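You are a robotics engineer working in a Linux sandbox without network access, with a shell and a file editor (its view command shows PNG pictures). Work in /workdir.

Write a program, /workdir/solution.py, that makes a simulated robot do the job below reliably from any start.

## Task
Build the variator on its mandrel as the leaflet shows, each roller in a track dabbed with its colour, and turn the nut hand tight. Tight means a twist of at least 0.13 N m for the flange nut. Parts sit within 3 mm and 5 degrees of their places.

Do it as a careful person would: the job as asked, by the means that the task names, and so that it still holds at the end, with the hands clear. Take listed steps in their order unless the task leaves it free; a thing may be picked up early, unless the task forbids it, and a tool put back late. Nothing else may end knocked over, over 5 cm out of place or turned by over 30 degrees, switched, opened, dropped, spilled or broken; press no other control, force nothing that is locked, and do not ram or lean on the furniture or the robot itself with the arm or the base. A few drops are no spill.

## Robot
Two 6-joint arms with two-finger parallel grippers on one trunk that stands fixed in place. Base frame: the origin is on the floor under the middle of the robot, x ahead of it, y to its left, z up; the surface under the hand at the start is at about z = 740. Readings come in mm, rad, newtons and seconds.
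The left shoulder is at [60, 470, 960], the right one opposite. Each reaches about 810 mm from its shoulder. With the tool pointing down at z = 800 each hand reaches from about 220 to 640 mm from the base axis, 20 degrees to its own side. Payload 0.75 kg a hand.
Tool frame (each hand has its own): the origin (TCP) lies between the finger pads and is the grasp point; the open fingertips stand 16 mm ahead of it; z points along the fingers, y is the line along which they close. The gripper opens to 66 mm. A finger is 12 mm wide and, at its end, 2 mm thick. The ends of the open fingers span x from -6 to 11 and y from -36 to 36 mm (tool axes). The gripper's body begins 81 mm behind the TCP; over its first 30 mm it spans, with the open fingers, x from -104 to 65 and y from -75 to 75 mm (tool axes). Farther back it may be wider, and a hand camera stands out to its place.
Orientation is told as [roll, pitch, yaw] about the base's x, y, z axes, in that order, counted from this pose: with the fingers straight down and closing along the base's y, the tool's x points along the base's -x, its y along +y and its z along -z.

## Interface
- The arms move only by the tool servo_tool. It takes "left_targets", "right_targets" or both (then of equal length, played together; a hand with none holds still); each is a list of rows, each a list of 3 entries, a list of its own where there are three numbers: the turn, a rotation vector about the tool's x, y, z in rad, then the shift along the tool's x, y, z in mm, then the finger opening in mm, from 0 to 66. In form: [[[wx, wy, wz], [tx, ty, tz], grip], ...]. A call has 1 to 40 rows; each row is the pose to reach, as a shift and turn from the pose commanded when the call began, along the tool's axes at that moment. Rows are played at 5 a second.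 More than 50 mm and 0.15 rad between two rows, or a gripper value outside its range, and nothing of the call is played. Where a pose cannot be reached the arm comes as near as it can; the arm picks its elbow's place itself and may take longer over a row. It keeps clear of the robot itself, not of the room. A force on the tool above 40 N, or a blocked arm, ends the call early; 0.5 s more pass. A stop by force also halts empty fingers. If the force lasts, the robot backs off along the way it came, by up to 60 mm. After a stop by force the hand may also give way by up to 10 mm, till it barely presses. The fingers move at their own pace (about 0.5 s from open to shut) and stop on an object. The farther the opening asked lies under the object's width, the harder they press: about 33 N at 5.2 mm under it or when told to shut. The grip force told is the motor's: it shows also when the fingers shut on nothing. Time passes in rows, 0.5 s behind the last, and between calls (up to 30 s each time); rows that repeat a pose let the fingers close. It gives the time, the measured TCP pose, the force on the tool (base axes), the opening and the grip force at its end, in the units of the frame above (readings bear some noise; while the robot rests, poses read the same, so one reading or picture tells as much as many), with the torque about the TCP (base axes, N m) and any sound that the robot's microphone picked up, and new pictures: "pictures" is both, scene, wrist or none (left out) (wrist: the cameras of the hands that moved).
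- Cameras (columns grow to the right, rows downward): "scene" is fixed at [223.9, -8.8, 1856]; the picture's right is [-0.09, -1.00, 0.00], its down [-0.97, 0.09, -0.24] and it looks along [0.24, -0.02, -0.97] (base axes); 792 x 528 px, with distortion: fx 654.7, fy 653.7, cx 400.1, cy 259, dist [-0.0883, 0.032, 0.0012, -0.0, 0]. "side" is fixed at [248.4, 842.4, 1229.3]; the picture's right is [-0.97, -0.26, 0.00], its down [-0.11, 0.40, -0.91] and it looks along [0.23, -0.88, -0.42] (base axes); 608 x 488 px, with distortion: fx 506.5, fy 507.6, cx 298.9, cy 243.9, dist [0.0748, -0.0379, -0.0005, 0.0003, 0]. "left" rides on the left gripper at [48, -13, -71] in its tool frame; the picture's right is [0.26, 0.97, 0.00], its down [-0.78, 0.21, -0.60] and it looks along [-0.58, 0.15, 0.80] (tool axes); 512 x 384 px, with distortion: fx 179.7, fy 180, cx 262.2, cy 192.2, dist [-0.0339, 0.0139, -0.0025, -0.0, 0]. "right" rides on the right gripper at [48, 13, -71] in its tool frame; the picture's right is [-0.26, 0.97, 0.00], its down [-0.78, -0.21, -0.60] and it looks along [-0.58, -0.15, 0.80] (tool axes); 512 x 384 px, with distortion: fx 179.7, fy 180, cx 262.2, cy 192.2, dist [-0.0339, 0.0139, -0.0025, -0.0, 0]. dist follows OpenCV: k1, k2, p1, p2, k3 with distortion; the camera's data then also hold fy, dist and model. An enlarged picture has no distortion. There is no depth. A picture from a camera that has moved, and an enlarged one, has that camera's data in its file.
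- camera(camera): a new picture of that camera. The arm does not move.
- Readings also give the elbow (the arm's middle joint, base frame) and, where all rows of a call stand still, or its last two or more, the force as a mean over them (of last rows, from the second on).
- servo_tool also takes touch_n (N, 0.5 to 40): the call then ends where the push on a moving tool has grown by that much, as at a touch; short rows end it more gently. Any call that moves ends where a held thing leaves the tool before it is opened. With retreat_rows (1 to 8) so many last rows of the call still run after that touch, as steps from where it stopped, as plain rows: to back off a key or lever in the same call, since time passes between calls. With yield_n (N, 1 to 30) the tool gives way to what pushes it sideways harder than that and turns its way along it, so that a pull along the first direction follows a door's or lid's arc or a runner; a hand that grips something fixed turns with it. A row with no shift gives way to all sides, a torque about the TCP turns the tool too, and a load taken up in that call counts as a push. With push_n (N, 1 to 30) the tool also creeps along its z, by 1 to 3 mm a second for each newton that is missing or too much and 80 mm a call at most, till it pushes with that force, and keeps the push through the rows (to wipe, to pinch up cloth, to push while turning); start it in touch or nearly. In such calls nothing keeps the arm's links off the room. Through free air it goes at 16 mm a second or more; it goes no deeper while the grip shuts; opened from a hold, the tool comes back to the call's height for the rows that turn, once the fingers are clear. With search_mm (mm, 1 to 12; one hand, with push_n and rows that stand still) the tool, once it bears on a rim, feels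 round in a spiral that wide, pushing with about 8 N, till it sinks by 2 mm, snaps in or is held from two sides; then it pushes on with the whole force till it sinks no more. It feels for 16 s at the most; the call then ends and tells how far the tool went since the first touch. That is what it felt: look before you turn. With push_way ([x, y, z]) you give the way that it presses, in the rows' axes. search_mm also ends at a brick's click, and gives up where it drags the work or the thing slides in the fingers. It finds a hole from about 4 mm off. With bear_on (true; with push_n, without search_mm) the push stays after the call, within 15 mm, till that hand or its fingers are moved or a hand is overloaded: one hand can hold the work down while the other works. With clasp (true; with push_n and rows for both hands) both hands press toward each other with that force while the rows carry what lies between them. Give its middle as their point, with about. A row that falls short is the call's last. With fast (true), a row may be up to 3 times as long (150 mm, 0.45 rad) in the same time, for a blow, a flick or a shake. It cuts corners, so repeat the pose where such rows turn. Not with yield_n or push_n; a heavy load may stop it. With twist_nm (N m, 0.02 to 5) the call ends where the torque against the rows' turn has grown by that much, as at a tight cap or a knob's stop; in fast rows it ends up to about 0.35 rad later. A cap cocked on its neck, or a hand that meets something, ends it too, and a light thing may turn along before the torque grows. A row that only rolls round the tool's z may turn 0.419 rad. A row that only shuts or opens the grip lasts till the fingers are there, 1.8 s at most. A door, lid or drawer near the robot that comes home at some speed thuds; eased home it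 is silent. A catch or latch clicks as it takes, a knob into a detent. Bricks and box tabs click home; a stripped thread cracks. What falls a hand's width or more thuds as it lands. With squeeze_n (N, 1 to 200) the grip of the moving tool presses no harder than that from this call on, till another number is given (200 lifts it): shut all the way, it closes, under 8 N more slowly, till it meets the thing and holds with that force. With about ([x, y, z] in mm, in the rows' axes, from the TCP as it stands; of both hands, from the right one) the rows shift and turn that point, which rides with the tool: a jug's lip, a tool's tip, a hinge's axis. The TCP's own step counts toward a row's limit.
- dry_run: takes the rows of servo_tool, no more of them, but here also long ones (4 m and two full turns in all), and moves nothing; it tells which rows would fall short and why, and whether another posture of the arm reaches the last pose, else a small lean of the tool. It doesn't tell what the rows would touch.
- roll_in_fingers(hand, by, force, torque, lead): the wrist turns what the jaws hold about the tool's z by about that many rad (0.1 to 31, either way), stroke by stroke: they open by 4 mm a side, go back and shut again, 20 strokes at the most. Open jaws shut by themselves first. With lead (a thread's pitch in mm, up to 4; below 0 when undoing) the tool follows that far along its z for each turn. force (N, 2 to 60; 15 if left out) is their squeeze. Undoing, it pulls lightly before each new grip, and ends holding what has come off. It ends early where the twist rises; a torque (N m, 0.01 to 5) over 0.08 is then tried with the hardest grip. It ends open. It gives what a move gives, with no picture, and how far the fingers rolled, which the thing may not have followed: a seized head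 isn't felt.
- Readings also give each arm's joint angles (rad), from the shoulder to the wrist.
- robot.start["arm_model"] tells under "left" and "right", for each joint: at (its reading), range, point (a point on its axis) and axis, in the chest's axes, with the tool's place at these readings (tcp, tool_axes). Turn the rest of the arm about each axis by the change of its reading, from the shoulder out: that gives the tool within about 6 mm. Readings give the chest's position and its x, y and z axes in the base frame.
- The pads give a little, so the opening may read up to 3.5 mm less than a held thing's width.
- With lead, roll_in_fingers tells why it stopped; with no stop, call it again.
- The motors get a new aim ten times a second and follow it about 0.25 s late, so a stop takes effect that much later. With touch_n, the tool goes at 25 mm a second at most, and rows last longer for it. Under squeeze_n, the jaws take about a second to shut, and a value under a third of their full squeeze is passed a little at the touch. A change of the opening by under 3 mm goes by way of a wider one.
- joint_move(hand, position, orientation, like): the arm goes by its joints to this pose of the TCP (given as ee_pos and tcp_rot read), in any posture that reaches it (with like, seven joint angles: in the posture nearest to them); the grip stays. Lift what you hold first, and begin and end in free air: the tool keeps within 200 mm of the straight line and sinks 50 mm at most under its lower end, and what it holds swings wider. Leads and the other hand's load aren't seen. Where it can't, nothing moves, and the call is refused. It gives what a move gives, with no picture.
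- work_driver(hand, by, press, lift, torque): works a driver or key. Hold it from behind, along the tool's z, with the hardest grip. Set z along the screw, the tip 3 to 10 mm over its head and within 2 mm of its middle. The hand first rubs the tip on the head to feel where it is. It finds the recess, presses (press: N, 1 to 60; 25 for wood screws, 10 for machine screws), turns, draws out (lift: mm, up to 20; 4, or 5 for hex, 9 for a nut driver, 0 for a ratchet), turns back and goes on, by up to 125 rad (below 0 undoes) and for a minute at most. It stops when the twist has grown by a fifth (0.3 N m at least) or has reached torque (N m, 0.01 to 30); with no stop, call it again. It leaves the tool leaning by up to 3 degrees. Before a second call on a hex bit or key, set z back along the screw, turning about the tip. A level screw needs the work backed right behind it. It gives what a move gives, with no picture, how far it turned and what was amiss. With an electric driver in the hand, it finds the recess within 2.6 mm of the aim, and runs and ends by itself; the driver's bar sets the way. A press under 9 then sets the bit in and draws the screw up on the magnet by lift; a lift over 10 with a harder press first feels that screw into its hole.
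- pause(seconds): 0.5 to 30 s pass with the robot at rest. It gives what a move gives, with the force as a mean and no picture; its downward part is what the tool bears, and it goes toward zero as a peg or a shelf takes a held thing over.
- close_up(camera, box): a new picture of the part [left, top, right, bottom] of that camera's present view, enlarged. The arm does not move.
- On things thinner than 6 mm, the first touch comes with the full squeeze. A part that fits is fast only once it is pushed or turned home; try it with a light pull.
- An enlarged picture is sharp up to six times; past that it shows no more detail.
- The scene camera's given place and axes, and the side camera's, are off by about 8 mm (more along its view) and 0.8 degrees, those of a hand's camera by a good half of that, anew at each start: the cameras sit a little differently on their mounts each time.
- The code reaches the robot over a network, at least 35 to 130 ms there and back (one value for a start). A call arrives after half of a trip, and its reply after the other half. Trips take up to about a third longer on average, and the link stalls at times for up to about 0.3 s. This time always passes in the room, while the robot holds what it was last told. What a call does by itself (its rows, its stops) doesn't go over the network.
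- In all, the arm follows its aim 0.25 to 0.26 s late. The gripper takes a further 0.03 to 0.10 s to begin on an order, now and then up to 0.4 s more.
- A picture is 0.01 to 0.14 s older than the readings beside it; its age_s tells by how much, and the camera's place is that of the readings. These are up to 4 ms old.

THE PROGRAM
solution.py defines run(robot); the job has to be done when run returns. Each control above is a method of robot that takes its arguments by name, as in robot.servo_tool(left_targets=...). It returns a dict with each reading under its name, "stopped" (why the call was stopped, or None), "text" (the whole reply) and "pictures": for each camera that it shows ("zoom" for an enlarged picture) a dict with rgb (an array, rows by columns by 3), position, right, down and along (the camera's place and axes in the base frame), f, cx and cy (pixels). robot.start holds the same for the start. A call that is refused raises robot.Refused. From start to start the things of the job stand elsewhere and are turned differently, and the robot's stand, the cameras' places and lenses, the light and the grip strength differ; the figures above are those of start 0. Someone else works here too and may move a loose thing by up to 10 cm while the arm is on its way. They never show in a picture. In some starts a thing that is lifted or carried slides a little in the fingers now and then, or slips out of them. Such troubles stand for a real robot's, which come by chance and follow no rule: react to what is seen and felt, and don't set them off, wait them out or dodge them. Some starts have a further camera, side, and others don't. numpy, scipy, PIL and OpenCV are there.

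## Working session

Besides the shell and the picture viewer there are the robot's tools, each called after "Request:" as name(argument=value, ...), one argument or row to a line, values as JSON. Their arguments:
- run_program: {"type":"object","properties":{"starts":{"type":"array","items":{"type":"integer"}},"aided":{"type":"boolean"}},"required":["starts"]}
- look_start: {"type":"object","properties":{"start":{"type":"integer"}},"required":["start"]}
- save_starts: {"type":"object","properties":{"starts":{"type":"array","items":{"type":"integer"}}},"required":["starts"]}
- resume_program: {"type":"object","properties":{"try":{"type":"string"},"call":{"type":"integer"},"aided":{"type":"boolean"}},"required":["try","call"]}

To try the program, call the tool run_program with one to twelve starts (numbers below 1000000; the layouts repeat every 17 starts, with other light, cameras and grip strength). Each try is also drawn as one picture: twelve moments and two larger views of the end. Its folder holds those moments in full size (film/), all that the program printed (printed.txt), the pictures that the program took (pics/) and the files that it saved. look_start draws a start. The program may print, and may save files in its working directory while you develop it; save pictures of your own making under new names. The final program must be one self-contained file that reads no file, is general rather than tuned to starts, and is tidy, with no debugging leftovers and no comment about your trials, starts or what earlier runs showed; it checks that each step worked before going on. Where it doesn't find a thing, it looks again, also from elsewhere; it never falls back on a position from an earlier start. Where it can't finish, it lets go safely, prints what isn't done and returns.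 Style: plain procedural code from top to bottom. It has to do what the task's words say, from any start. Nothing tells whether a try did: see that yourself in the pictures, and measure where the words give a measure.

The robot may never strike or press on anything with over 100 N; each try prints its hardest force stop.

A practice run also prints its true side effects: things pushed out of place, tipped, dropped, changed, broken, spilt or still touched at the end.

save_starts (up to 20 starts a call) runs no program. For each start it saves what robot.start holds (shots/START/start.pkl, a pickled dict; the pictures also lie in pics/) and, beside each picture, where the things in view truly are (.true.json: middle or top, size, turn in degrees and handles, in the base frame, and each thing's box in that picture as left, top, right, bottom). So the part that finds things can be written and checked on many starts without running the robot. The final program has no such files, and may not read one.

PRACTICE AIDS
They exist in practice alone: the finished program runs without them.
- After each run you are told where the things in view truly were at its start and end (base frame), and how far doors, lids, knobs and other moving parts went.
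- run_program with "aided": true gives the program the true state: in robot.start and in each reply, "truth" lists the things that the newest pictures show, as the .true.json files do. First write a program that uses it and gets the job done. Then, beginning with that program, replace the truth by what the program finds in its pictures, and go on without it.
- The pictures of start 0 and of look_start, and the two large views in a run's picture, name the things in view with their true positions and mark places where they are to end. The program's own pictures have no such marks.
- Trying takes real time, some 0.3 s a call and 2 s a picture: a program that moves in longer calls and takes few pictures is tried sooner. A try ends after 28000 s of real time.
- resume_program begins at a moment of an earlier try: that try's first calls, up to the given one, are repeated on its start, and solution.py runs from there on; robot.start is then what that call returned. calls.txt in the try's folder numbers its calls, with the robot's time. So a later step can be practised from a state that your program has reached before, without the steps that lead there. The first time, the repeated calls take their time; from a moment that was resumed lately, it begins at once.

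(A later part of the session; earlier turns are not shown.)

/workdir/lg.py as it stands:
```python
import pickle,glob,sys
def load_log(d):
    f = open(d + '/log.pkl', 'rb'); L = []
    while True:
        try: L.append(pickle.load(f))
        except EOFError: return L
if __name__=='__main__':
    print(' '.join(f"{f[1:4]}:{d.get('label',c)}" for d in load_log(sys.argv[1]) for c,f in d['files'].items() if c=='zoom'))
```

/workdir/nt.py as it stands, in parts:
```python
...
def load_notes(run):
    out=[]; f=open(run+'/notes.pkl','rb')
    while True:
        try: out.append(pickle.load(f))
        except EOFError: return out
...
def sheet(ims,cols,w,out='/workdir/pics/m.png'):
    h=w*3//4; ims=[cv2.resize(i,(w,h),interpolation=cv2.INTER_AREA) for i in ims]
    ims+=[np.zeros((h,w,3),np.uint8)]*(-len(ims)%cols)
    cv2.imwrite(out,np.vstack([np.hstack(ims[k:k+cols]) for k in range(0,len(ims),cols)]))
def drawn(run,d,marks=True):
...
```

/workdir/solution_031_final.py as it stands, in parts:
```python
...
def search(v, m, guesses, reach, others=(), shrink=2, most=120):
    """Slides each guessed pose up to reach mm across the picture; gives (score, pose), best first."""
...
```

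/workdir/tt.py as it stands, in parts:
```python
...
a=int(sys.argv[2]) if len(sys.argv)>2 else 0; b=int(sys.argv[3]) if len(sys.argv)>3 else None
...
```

View /workdir/pics/m.png

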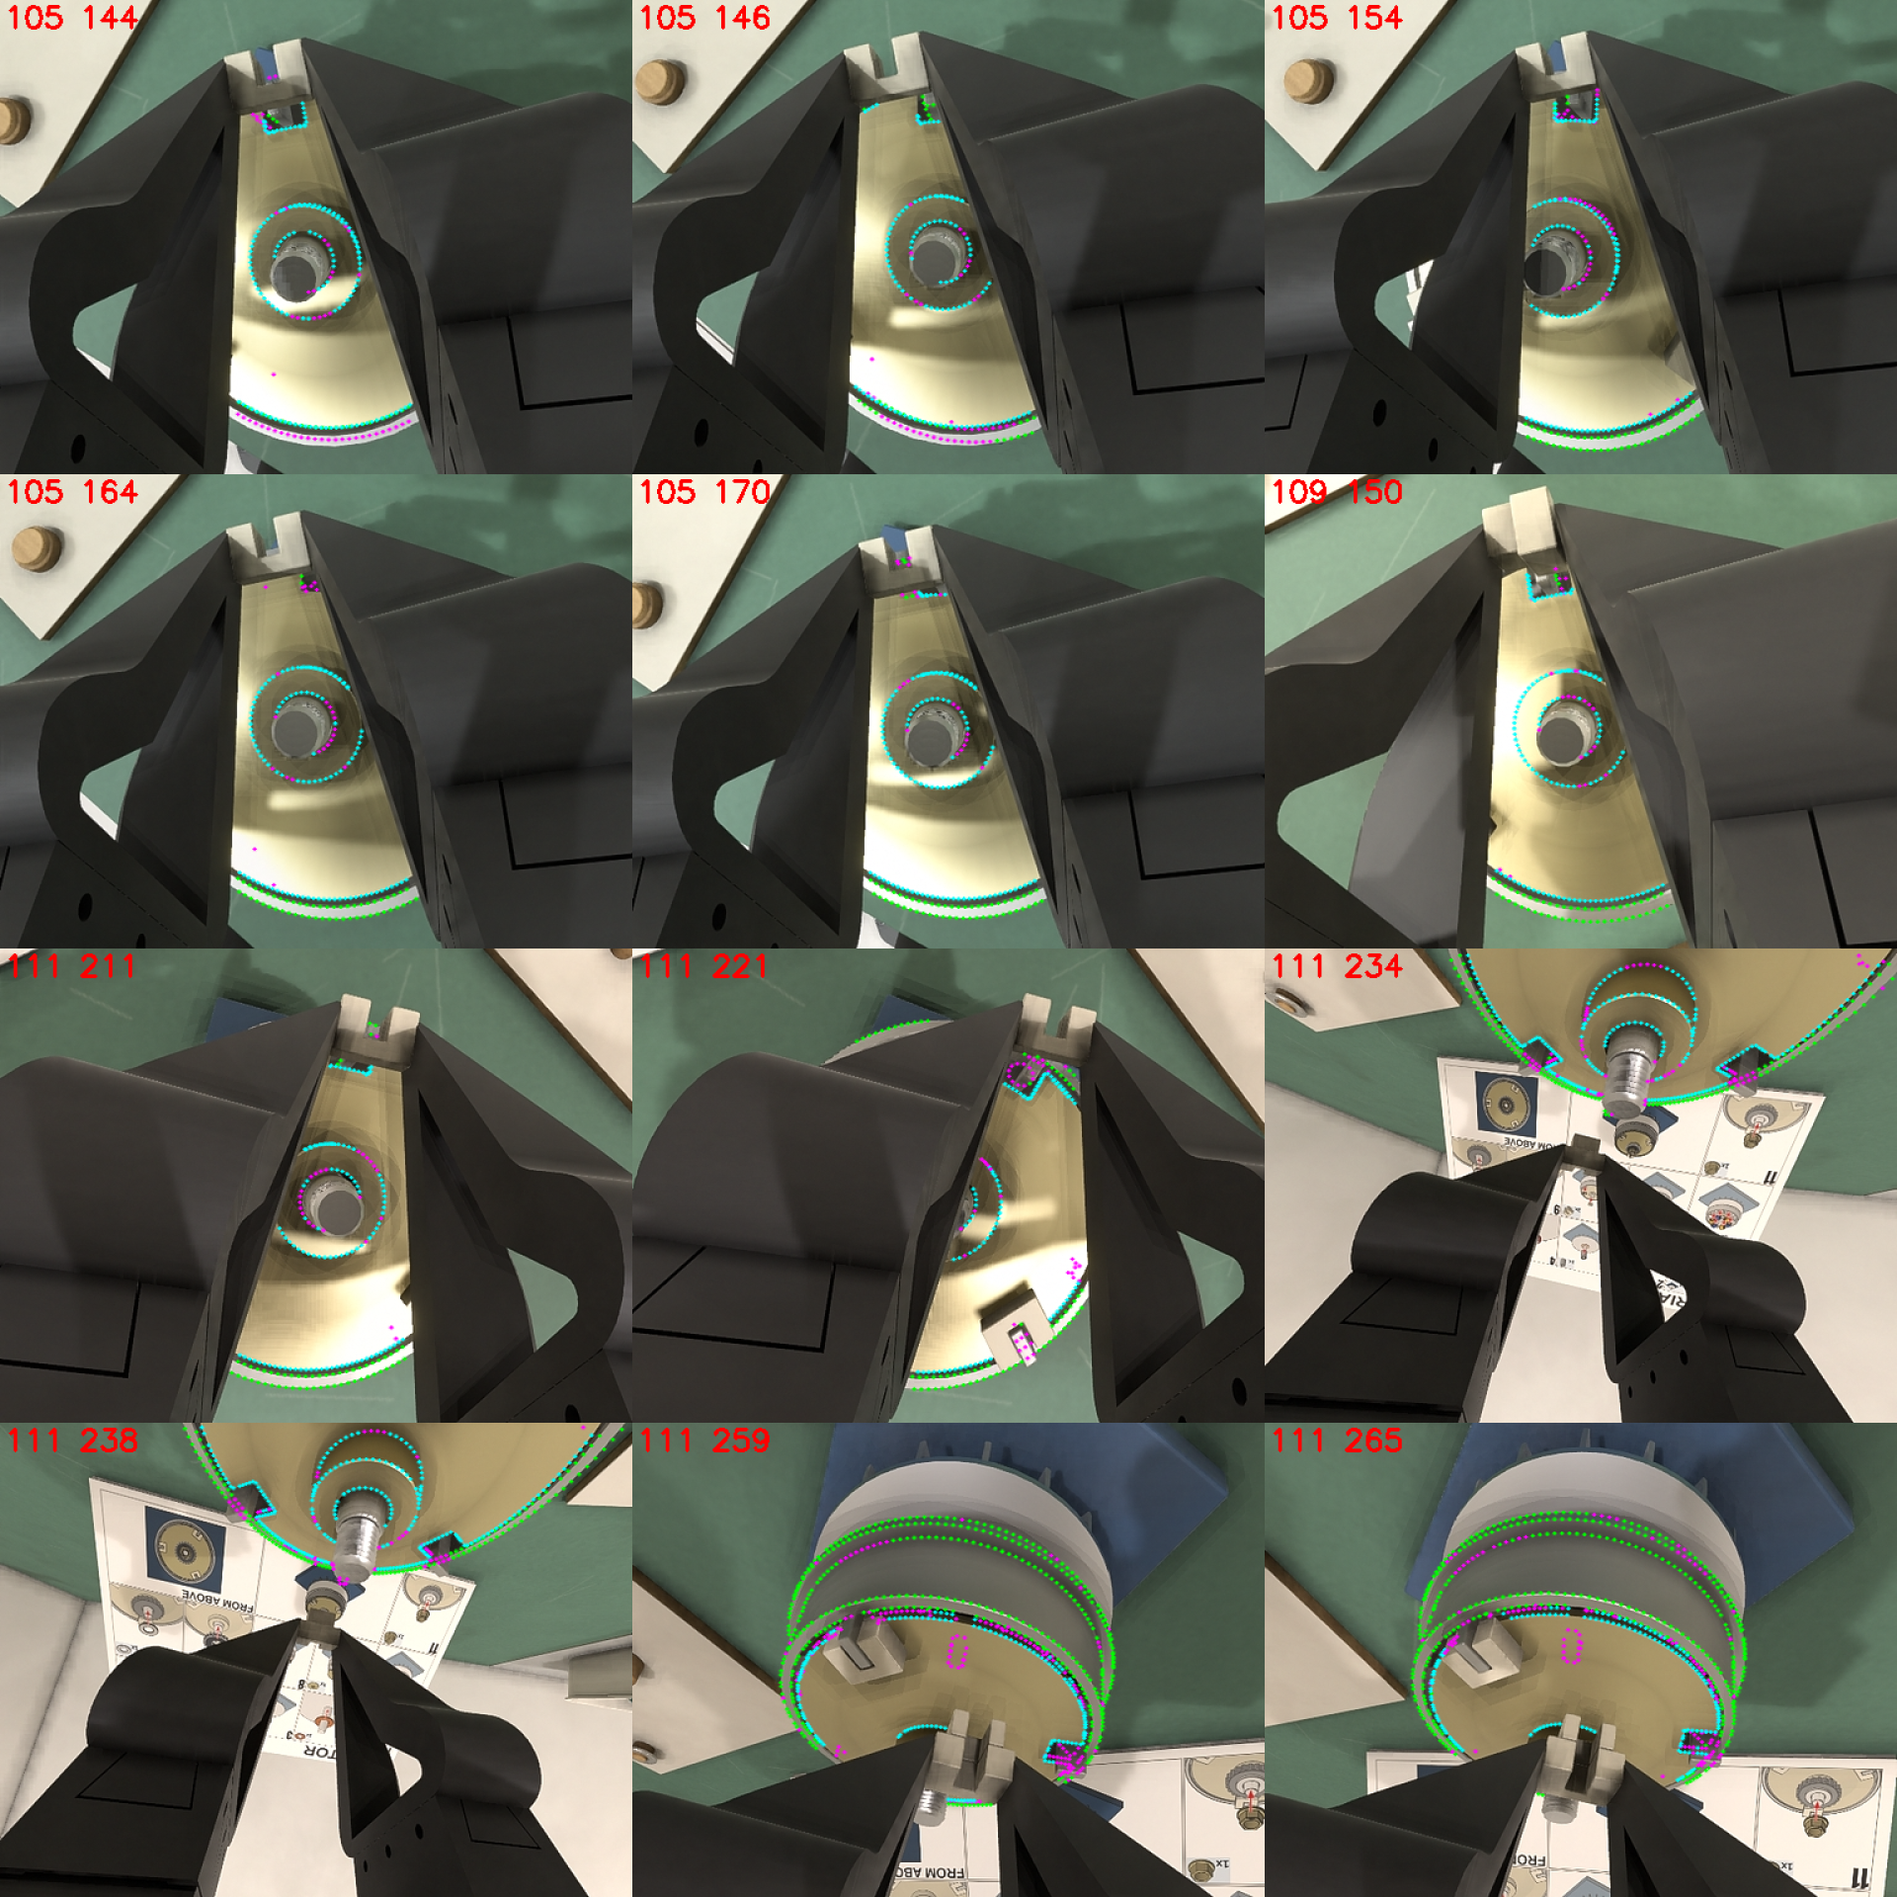

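```bash
cd /workdir; nproc
```

```text
2
```

```bash
cd /workdir && cat tt.py; for s in 102 104 105 106 109 112 113 114 116 117; do echo == $s; grep -A400 TIGHTEN runs/031_start$s/trace.txt | python3 -c "
import sys,re
o=[];t0=None
for l in sys.stdin:
    w=l.split(); t=' '.join(w[2:]); x=re.findall(r'-?\d+\.?\d*',t)
    if 'TIGHTEN' in t: o.append(t+' t=%s'%w[1])
    elif t.startswith('nut at'): o.append('z%.1f y%.0f'%(float(x[2]),(float(x[5])-float(x[6])+30)%60-30))
    elif t.startswith('turned'): o.append('| T%.0f%s'%(float(x[1]),' STOP' if 'None' not in t else ''))
    elif t.startswith('SETB'): o.append(t)
print(o[0],'... n=%d ...'%sum(a[0]=='|' for a in o),' '.join(o[-13:]),'t',w[1])
"; done
```

```text
"""python3 tt.py RUN [skip] : the tightening, compactly"""
import sys,glob,re
run=sorted(glob.glob('/workdir/runs/*'+sys.argv[1]))[-1]; out=[]; on=False
for l in open(run+'/trace.txt'):
    l=re.sub(r' +',' ',l.strip()); on|='TIGHTEN' in l
    l=re.sub(r'stopped in row (\d+) \(\w+ hand\): the (held|torque|\w+).*?measured one',r'STOP\1:\2',l)
    w=l.split(' ',2)
    if not on: continue
    if w[2].startswith('TIGHTEN'): out.append(l)
    elif w[2].startswith('closed'): out.append('%s %s w%s'%(w[0],w[1],w[2].split()[1]))
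    elif w[2].startswith(('turned','nut at','SETBACK')): out[-1]+=' | '+w[2].replace('turned ','').replace('nut at','@').replace('believed','/')
a=int(sys.argv[2]) if len(sys.argv)>2 else 0; b=int(sys.argv[3]) if len(sys.argv)>3 else None
print('\n'.join(out[a:b]))
== 102
TIGHTEN left -106.66 [ 0.69 0.12 -0.72] t=1240 ... n=35 ... z129.7 y1 | T-46 z129.2 y1 | T-74 z129.3 y-0 | T-46 z129.0 y1 | T-16 STOP z128.7 y1 | T-26 z128.8 y16 | T-3 STOP z128.5 y2 t 1717
== 104
TIGHTEN left -189.08 [ 0.16 0.2 -0.97] t=1005 ... n=13 ... z131.1 y0 | T-180 z130.4 y1 | T-181 z128.7 y-1 | T-166 z129.0 y0 | T-106 z127.4 y0 | T-59 STOP z128.4 y1 | T-2 STOP z128.5 y1 t 1229
== 105
TIGHTEN left -189.08 [ 0. 0. -1.] t=1326 ... n=13 ... z131.4 y1 | T-181 z130.6 y1 | T-180 z129.9 y-0 | T-165 z130.1 y1 | T-135 z128.4 y1 | T-43 STOP z129.7 y-0 | T-3 STOP z129.5 y2 t 1546
== 106
TIGHTEN left -126.05 [ 0.56 0.23 -0.79] t=1185 ... n=19 ... z130.0 y0 | T-106 z129.6 y0 | T-74 z129.4 y0 | T-106 z129.0 y1 | T-76 z128.6 y0 | T-84 STOP z128.0 y1 | T-2 STOP z128.0 y1 t 1509
== 109
TIGHTEN left -116.35 [ 0.68 0.13 -0.72] t=1153 ... n=34 ... z130.0 y0 | T-60 z129.3 y1 | T-46 z129.3 y0 | T-76 z129.2 y-0 | T-45 z129.1 y0 | T-20 STOP z129.0 y1 | T-1 STOP z128.8 y1 t 1579
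== 112
TIGHTEN left -189.08 [-0. 0. -1.] t=1662 ... n=13 ... z130.7 y2 | T-182 z131.0 y-0 | T-180 z129.4 y1 | T-166 z129.6 y0 | T-135 z129.2 y1 | T-63 STOP z127.9 y1 | T-3 STOP z129.1 y1 t 1886
== 113
TIGHTEN left -155.14 [ 0.44 0.24 -0.86] t=1111 ... n=18 ... z130.5 y0 | T-120 z130.1 y-0 | T-120 z129.3 y0 | T-106 z129.2 y-0 | T-106 z128.9 y-0 | T-51 STOP z128.7 y1 | T-3 STOP z128.6 y-0 t 1378
== 114
TIGHTEN left -189.08 [ 0.01 0. -1. ] t=837 ... n=13 ... z132.0 y1 | T-181 z131.1 y0 | T-181 z129.7 y-0 | T-165 z130.8 y-0 | T-134 z129.4 y1 | T-54 STOP z129.4 y1 | T-2 STOP z129.5 y1 t 1046
== 116
TIGHTEN left -96.96 [ 0.68 0.12 -0.72] t=1264 ... n=34 ... z129.5 y0 | T-46 z129.4 y0 | T-75 z129.0 y1 | T-46 z128.7 y0 | T-74 z128.5 y-0 | T-34 STOP z128.5 y1 | T-5 STOP z128.4 y2 t 1695
== 117
TIGHTEN left -189.08 [ 0.14 0.21 -0.97] t=1075 ... n=13 ... z131.4 y1 | T-180 z129.6 y4 | T-166 z130.2 y0 | T-138 z129.6 y1 | T-166 z129.0 y0 | T-46 STOP z128.2 y0 | T-2 STOP z128.6 y3 t 1299
```

```bash
cd /workdir && for s in 102 104 109 116; do echo == $s; python3 tt.py 031_start$s -4 | cut -c1-220; done; grep -o "stopped in row[^[]*" runs/031_start104/trace.txt | tail -2; ls runs/031_start104 | grep -v "^v[0-9]\|^ck"
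```

```text
== 102
1057 1673 w16.1 | [-46.68 -46.21] None [-15.6 9.2 0.5] [ 0.03 -0.07 0.17] 16.1 | @ [ 0.59 0.01 129.04] tilt [-0.06 0.22] yaw 7.72 / 7.05
1066 1689 w16.3 | [-32.23 -15.94] STOP5:torque [-2. 2.6 -0.9] [-0.16 -0.04 -0.05] 16.3 | @ [ 0.72 0.33 128.65] tilt [-0.18 0.14] yaw -6.77 / -8.22
1070 1695 w16.2 | [-46.71 -25.71] None [-10.9 5.9 1.8] [-0.03 -0.07 0.21] 17.8 | @ [ 0.49 0.46 128.76] tilt [-0.06 -0.04] yaw -16.49 / -32.49
1083 1714 w16.2 | [-56.44 -2.63] STOP3:torque [0.8 0.2 2.2] [ 0.12 0.16 -0.01] 16.3 | @ [ 0.43 0.6 128.53] tilt [-0.01 0.13] yaw -16.96 / -19.12
== 104
699 1185 w16.2 | [ -9.61 -166.09] None [-11.7 10.9 1. ] [-0.14 -0.21 0.11] 16.1 | @ [ -0.6 -0.24 129.04] tilt [0.24 0.14] yaw 27.34 / 26.98
705 1201 w16. | [ -55.34 -105.97] None [-11.1 9.6 1.1] [-0.12 -0.17 0.14] 16. | @ [ -1.71 -0.49 127.4 ] tilt [0.56 2.11] yaw -78.63 / -78.64
711 1214 w15.8 | [-41.31 -58.77] STOP9:torque [ 0.1 0.4 -0.3] [-0.09 -0.05 -0.28] 15.9 | @ [ -0.14 -0.39 128.4 ] tilt [0.2 0.34] yaw -136.84 / -137.41
717 1226 w15.9 | [-39.52 -2.16] STOP3:torque [-4.7 6.9 -3.3] [-0.06 -0.07 -0.2 ] 16. | @ [ -0.06 0.07 128.49] tilt [-0.28 0.22] yaw -137.95 / -138.99
== 109
1019 1540 w16.1 | [-40.39 -76.05] None [-17. 11.6 2.1] [0.09 0.01 0.15] 16.1 | @ [ 0.74 -0.91 129.24] tilt [0.04 0.55] yaw 104.62 / 104.74
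1025 1553 w16.3 | [-56.56 -45.16] None [-12.7 7.6 1.1] [-0.13 -0.03 0.26] 16.3 | @ [ 0.8 -0.71 129.13] tilt [-0.03 0.92] yaw 59.82 / 59.45
1031 1566 w16. | [-41.36 -20.01] STOP8:torque [-0.7 0.9 1.9] [ 0.04 0.04 -0.08] 16. | @ [ 0.88 -0.58 128.98] tilt [-0.34 0.24] yaw 40.88 / 39.8
1037 1577 w16.1 | [-0.3 -1.45] STOP3:torque [-8. 13.9 -1.6] [-0.05 -0.03 -0.25] 16.1 | @ [ 0.85 -0.24 128.77] tilt [-0.16 -0.04] yaw 40.11 / 39.43
== 116
1037 1652 w16. | [-36.51 -46. ] None [-8.4 4.6 0.5] [-0.04 -0.13 0.17] 16.1 | @ [ 0.83 -0.28 128.69] tilt [-0.1 -0.04] yaw -102.21 / -102.35
1043 1664 w16. | [-22.37 -74.35] None [-14. 6.7 1.4] [0.16 0.03 0.14] 16. | @ [ 0.8 -0.36 128.5 ] tilt [ 0.01 -0.04] yaw -176.84 / -176.56
1049 1677 w16. | [-37. -34.02] STOP11:torque [ 6.7 -1.9 1.3] [ 0.08 0.08 -0.14] 16. | @ [ 0.76 -0.19 128.54] tilt [-0.04 -0.06] yaw 150.29 / 149.14
1055 1691 w16.1 | [-9.88 -4.58] STOP3:torque [-4.7 8.4 -1.6] [-0.05 -0.04 -0.09] 16.2 | @ [ 0.47 -0.3 128.4 ] tilt [-0.14 -0.09] yaw 147.61 / 145.7
stopped in row 9 (left hand): the torque grew by the amount asked; the commanded pose is now the measured one 
stopped in row 3 (left hand): the torque grew by the amount asked; the commanded pose is now the measured one 
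calls.txt
film
film.png
log.pkl
map072.png
notes.pkl
pics
printed.txt
solution.py
trace.txt
```

```bash
cd /workdir && python3 - <<'E'
import glob,pickle,re,collections
from lg import load_log
for r in sorted(glob.glob('runs/031_*')):
    c=collections.Counter()
    for d in load_log(r):
        for k in d:
            if 'sound' in k or 'heard' in k: c[str(d[k])[:40]]+=1
        m=re.search(r'(?i)(sound|heard|micro)[^\n]*',d.get('text',''))
        if m: c[m.group(0)[:50]]+=1
    print(r[-3:],dict(c))
E
grep "examine\|map" runs/031_start112/trace.txt | cut -c1-110 | awk '$1<110 || /nut/' | awk '{$2="";print}' | sed 's/examine//; s/flange nut/FN/' | paste -sd'|' | cut -c1-3000
```

```text
102 {}
103 {}
104 {}
105 {}
106 {}
109 {}
111 {}
112 {}
113 {}
114 {}
116 {}
117 {}
72  map sliding pulley face v 0.5|75   sliding pulley face v47 [0.8]|75  map ramp plate v 0.77|75  map v 0|77   FN v48 [0.16 0.49 0.6 ]|79  2 FN v49 0.49|81   FN v50 [0.2 0.28 0.46]|83   nylon slider v51 [0.18 0.77 0.21]|86   nylon slider v52 [0.34 0.79 0.27]|88   nylon slider v53 [0.18 0.81 0.53]|91   FN v54 [0.13 0.63]|93  2 FN v55 0.54|95   boss v56 [0.78 0.33]|97   FN v57 [0.08]|99   FN v58 [0.6]|101  2 FN v59 0.43|103   FN v60 [0.3]|105   FN v61 [0.28]|107   FN v62 [0.58]|109  2 FN v63 0.52|112   FN v64 [0.14]|115   FN v65 [0.44]|118   FN v66 [0.22]|121   FN v67 [0.14]|123   FN v68 [0.17]|126   FN v69 [0.14]|129   FN v70 [0.18]|132   FN v71 [0.27]|770   FN v214 [0.62]|772  2 FN v215 0.51|774   FN v216 [0.6]|776  2 FN v217 0.5|778   FN v218 [0.07]|782   FN v219 [0.39]|784   FN v220 [0.19]|786   FN v221 [0.18]|789   FN v222 [0.55]|791  2 FN v223 0.48|793   FN v224 [0.31]|795   FN v225 [0.33]|797   FN v226 [0.25]|800   FN v227 [0.35]|802   FN v228 [0.36]|805   FN v229 [0.05]|808   FN v230 [0.43]|811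   FN v231 [0.25]|814   FN v232 [0.13]|817   FN v233 [0.49]|820   FN v234 [0.15]|823   FN v235 [0.4]|825   FN v236 [0.14]|871   FN v269 [0.6]|873  2 FN v270 0.53|875   FN v271 [0.57]|877  2 FN v272 0.53|879   FN v273 [0.46]|882   FN v274 [0.36]|884   FN v275 [0.37]|886   FN v276 [0.14]|889   FN v277 [0.59]|891  2 FN v278 0.52|893   FN v279 [0.32]|895   FN v280 [0.24]|897   FN v281 [0.18]|900   FN v282 [0.39]|903   FN v283 [0.25]|906   FN v284 [0.32]|908   FN v285 [0.13]|911   FN v286 [0.5]|913   FN v287 [0.33]|915   FN v288 [0.31]|917   FN v289 [0.43]|920   FN v290 [0.15]|923   FN v291 [0.32]|969   FN v324 [0.58]|971  2 FN v325 0.56
```

```bash
cd /workdir && python3 nt.py 031_start112 "examine" 4 480 "48,49,54,55,58,59,62,63,214,215,216,217,269,270,324,325"
```

```text
16
```

View /workdir/pics/m.png

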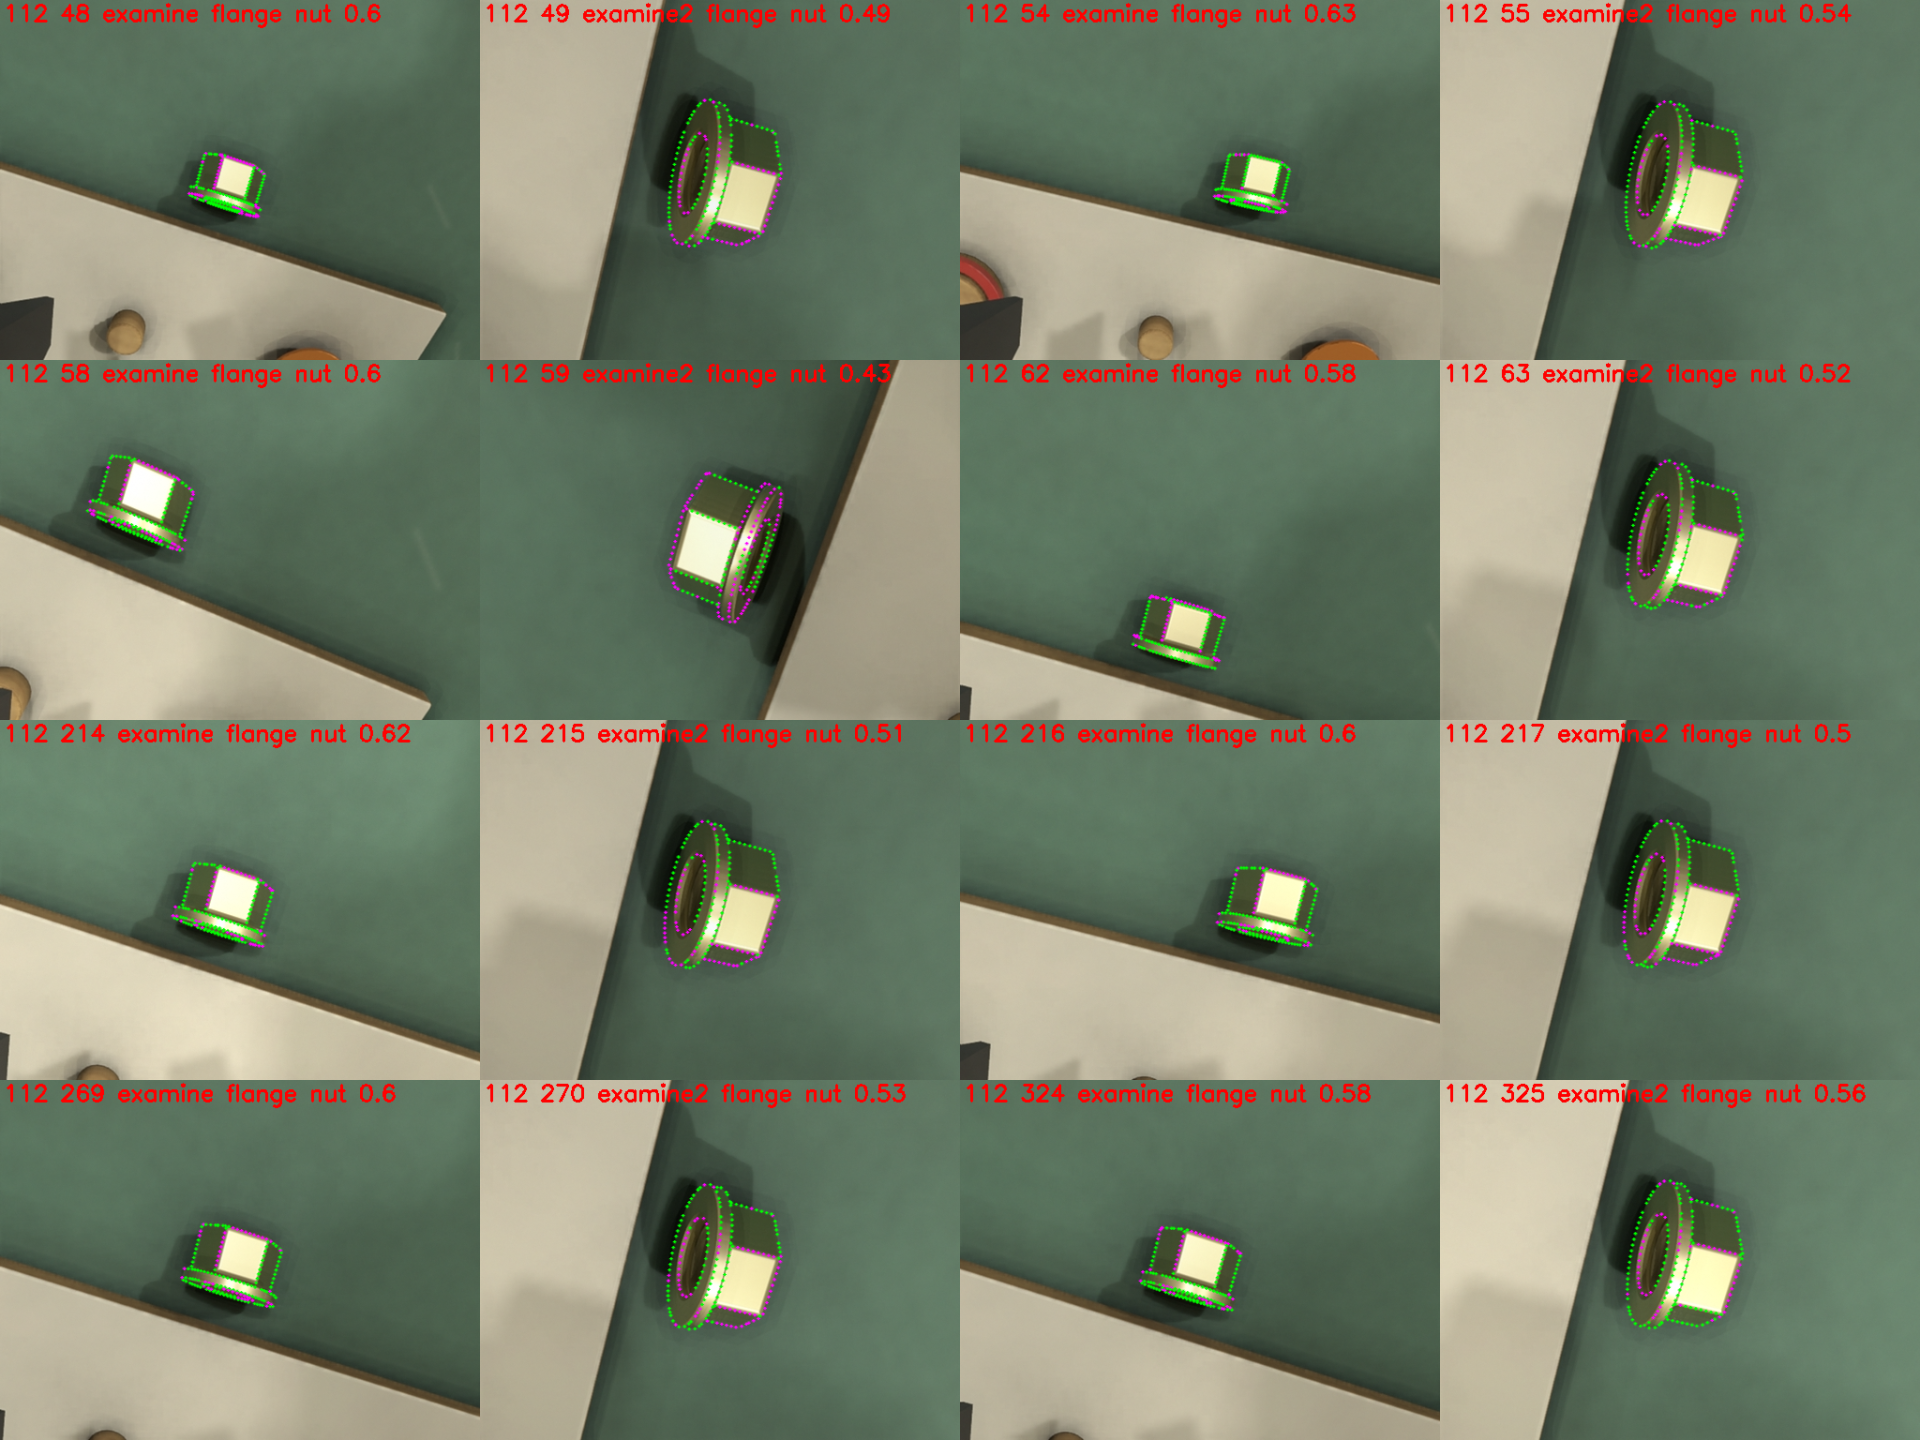

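```bash
cd /workdir && cat > t4.py <<'E'
from nt import *
ims=[];R=[]
for run in sorted(glob.glob('/workdir/runs/0[23]*_start*')):
    if not os.path.exists(run+'/notes.pkl') or '031_start112' in run: continue
    for d in load_notes(run):
        if d['tag'].startswith('examine2'): R.append((d['score'],run,d))
R.sort(key=lambda r:r[0]); print([round(r[0],2) for r in R])
R=[r for r in R if 0.3<r[0]<0.6][:30]
sheet([drawn(run,d) for _,run,d in R],6,320)
E
python3 t4.py
```

```text
[np.float64(0.22), np.float64(0.26), np.float64(0.28), np.float64(0.28), np.float64(0.3), np.float64(0.3), np.float64(0.31), np.float64(0.39), np.float64(0.39), np.float64(0.4), np.float64(0.4), np.float64(0.42), np.float64(0.43), np.float64(0.45), np.float64(0.47), np.float64(0.48), np.float64(0.49), np.float64(0.49), np.float64(0.5), np.float64(0.51), np.float64(0.52), np.float64(0.54), np.float64(0.56), np.float64(0.56), np.float64(0.56), np.float64(0.57), np.float64(0.57), np.float64(0.57), np.float64(0.58), np.float64(0.59), np.float64(0.59), np.float64(0.61), np.float64(0.61), np.float64(0.61), np.float64(0.63), np.float64(0.63), np.float64(0.63), np.float64(0.64), np.float64(0.64), np.float64(0.65), np.float64(0.65), np.float64(0.68)]
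```

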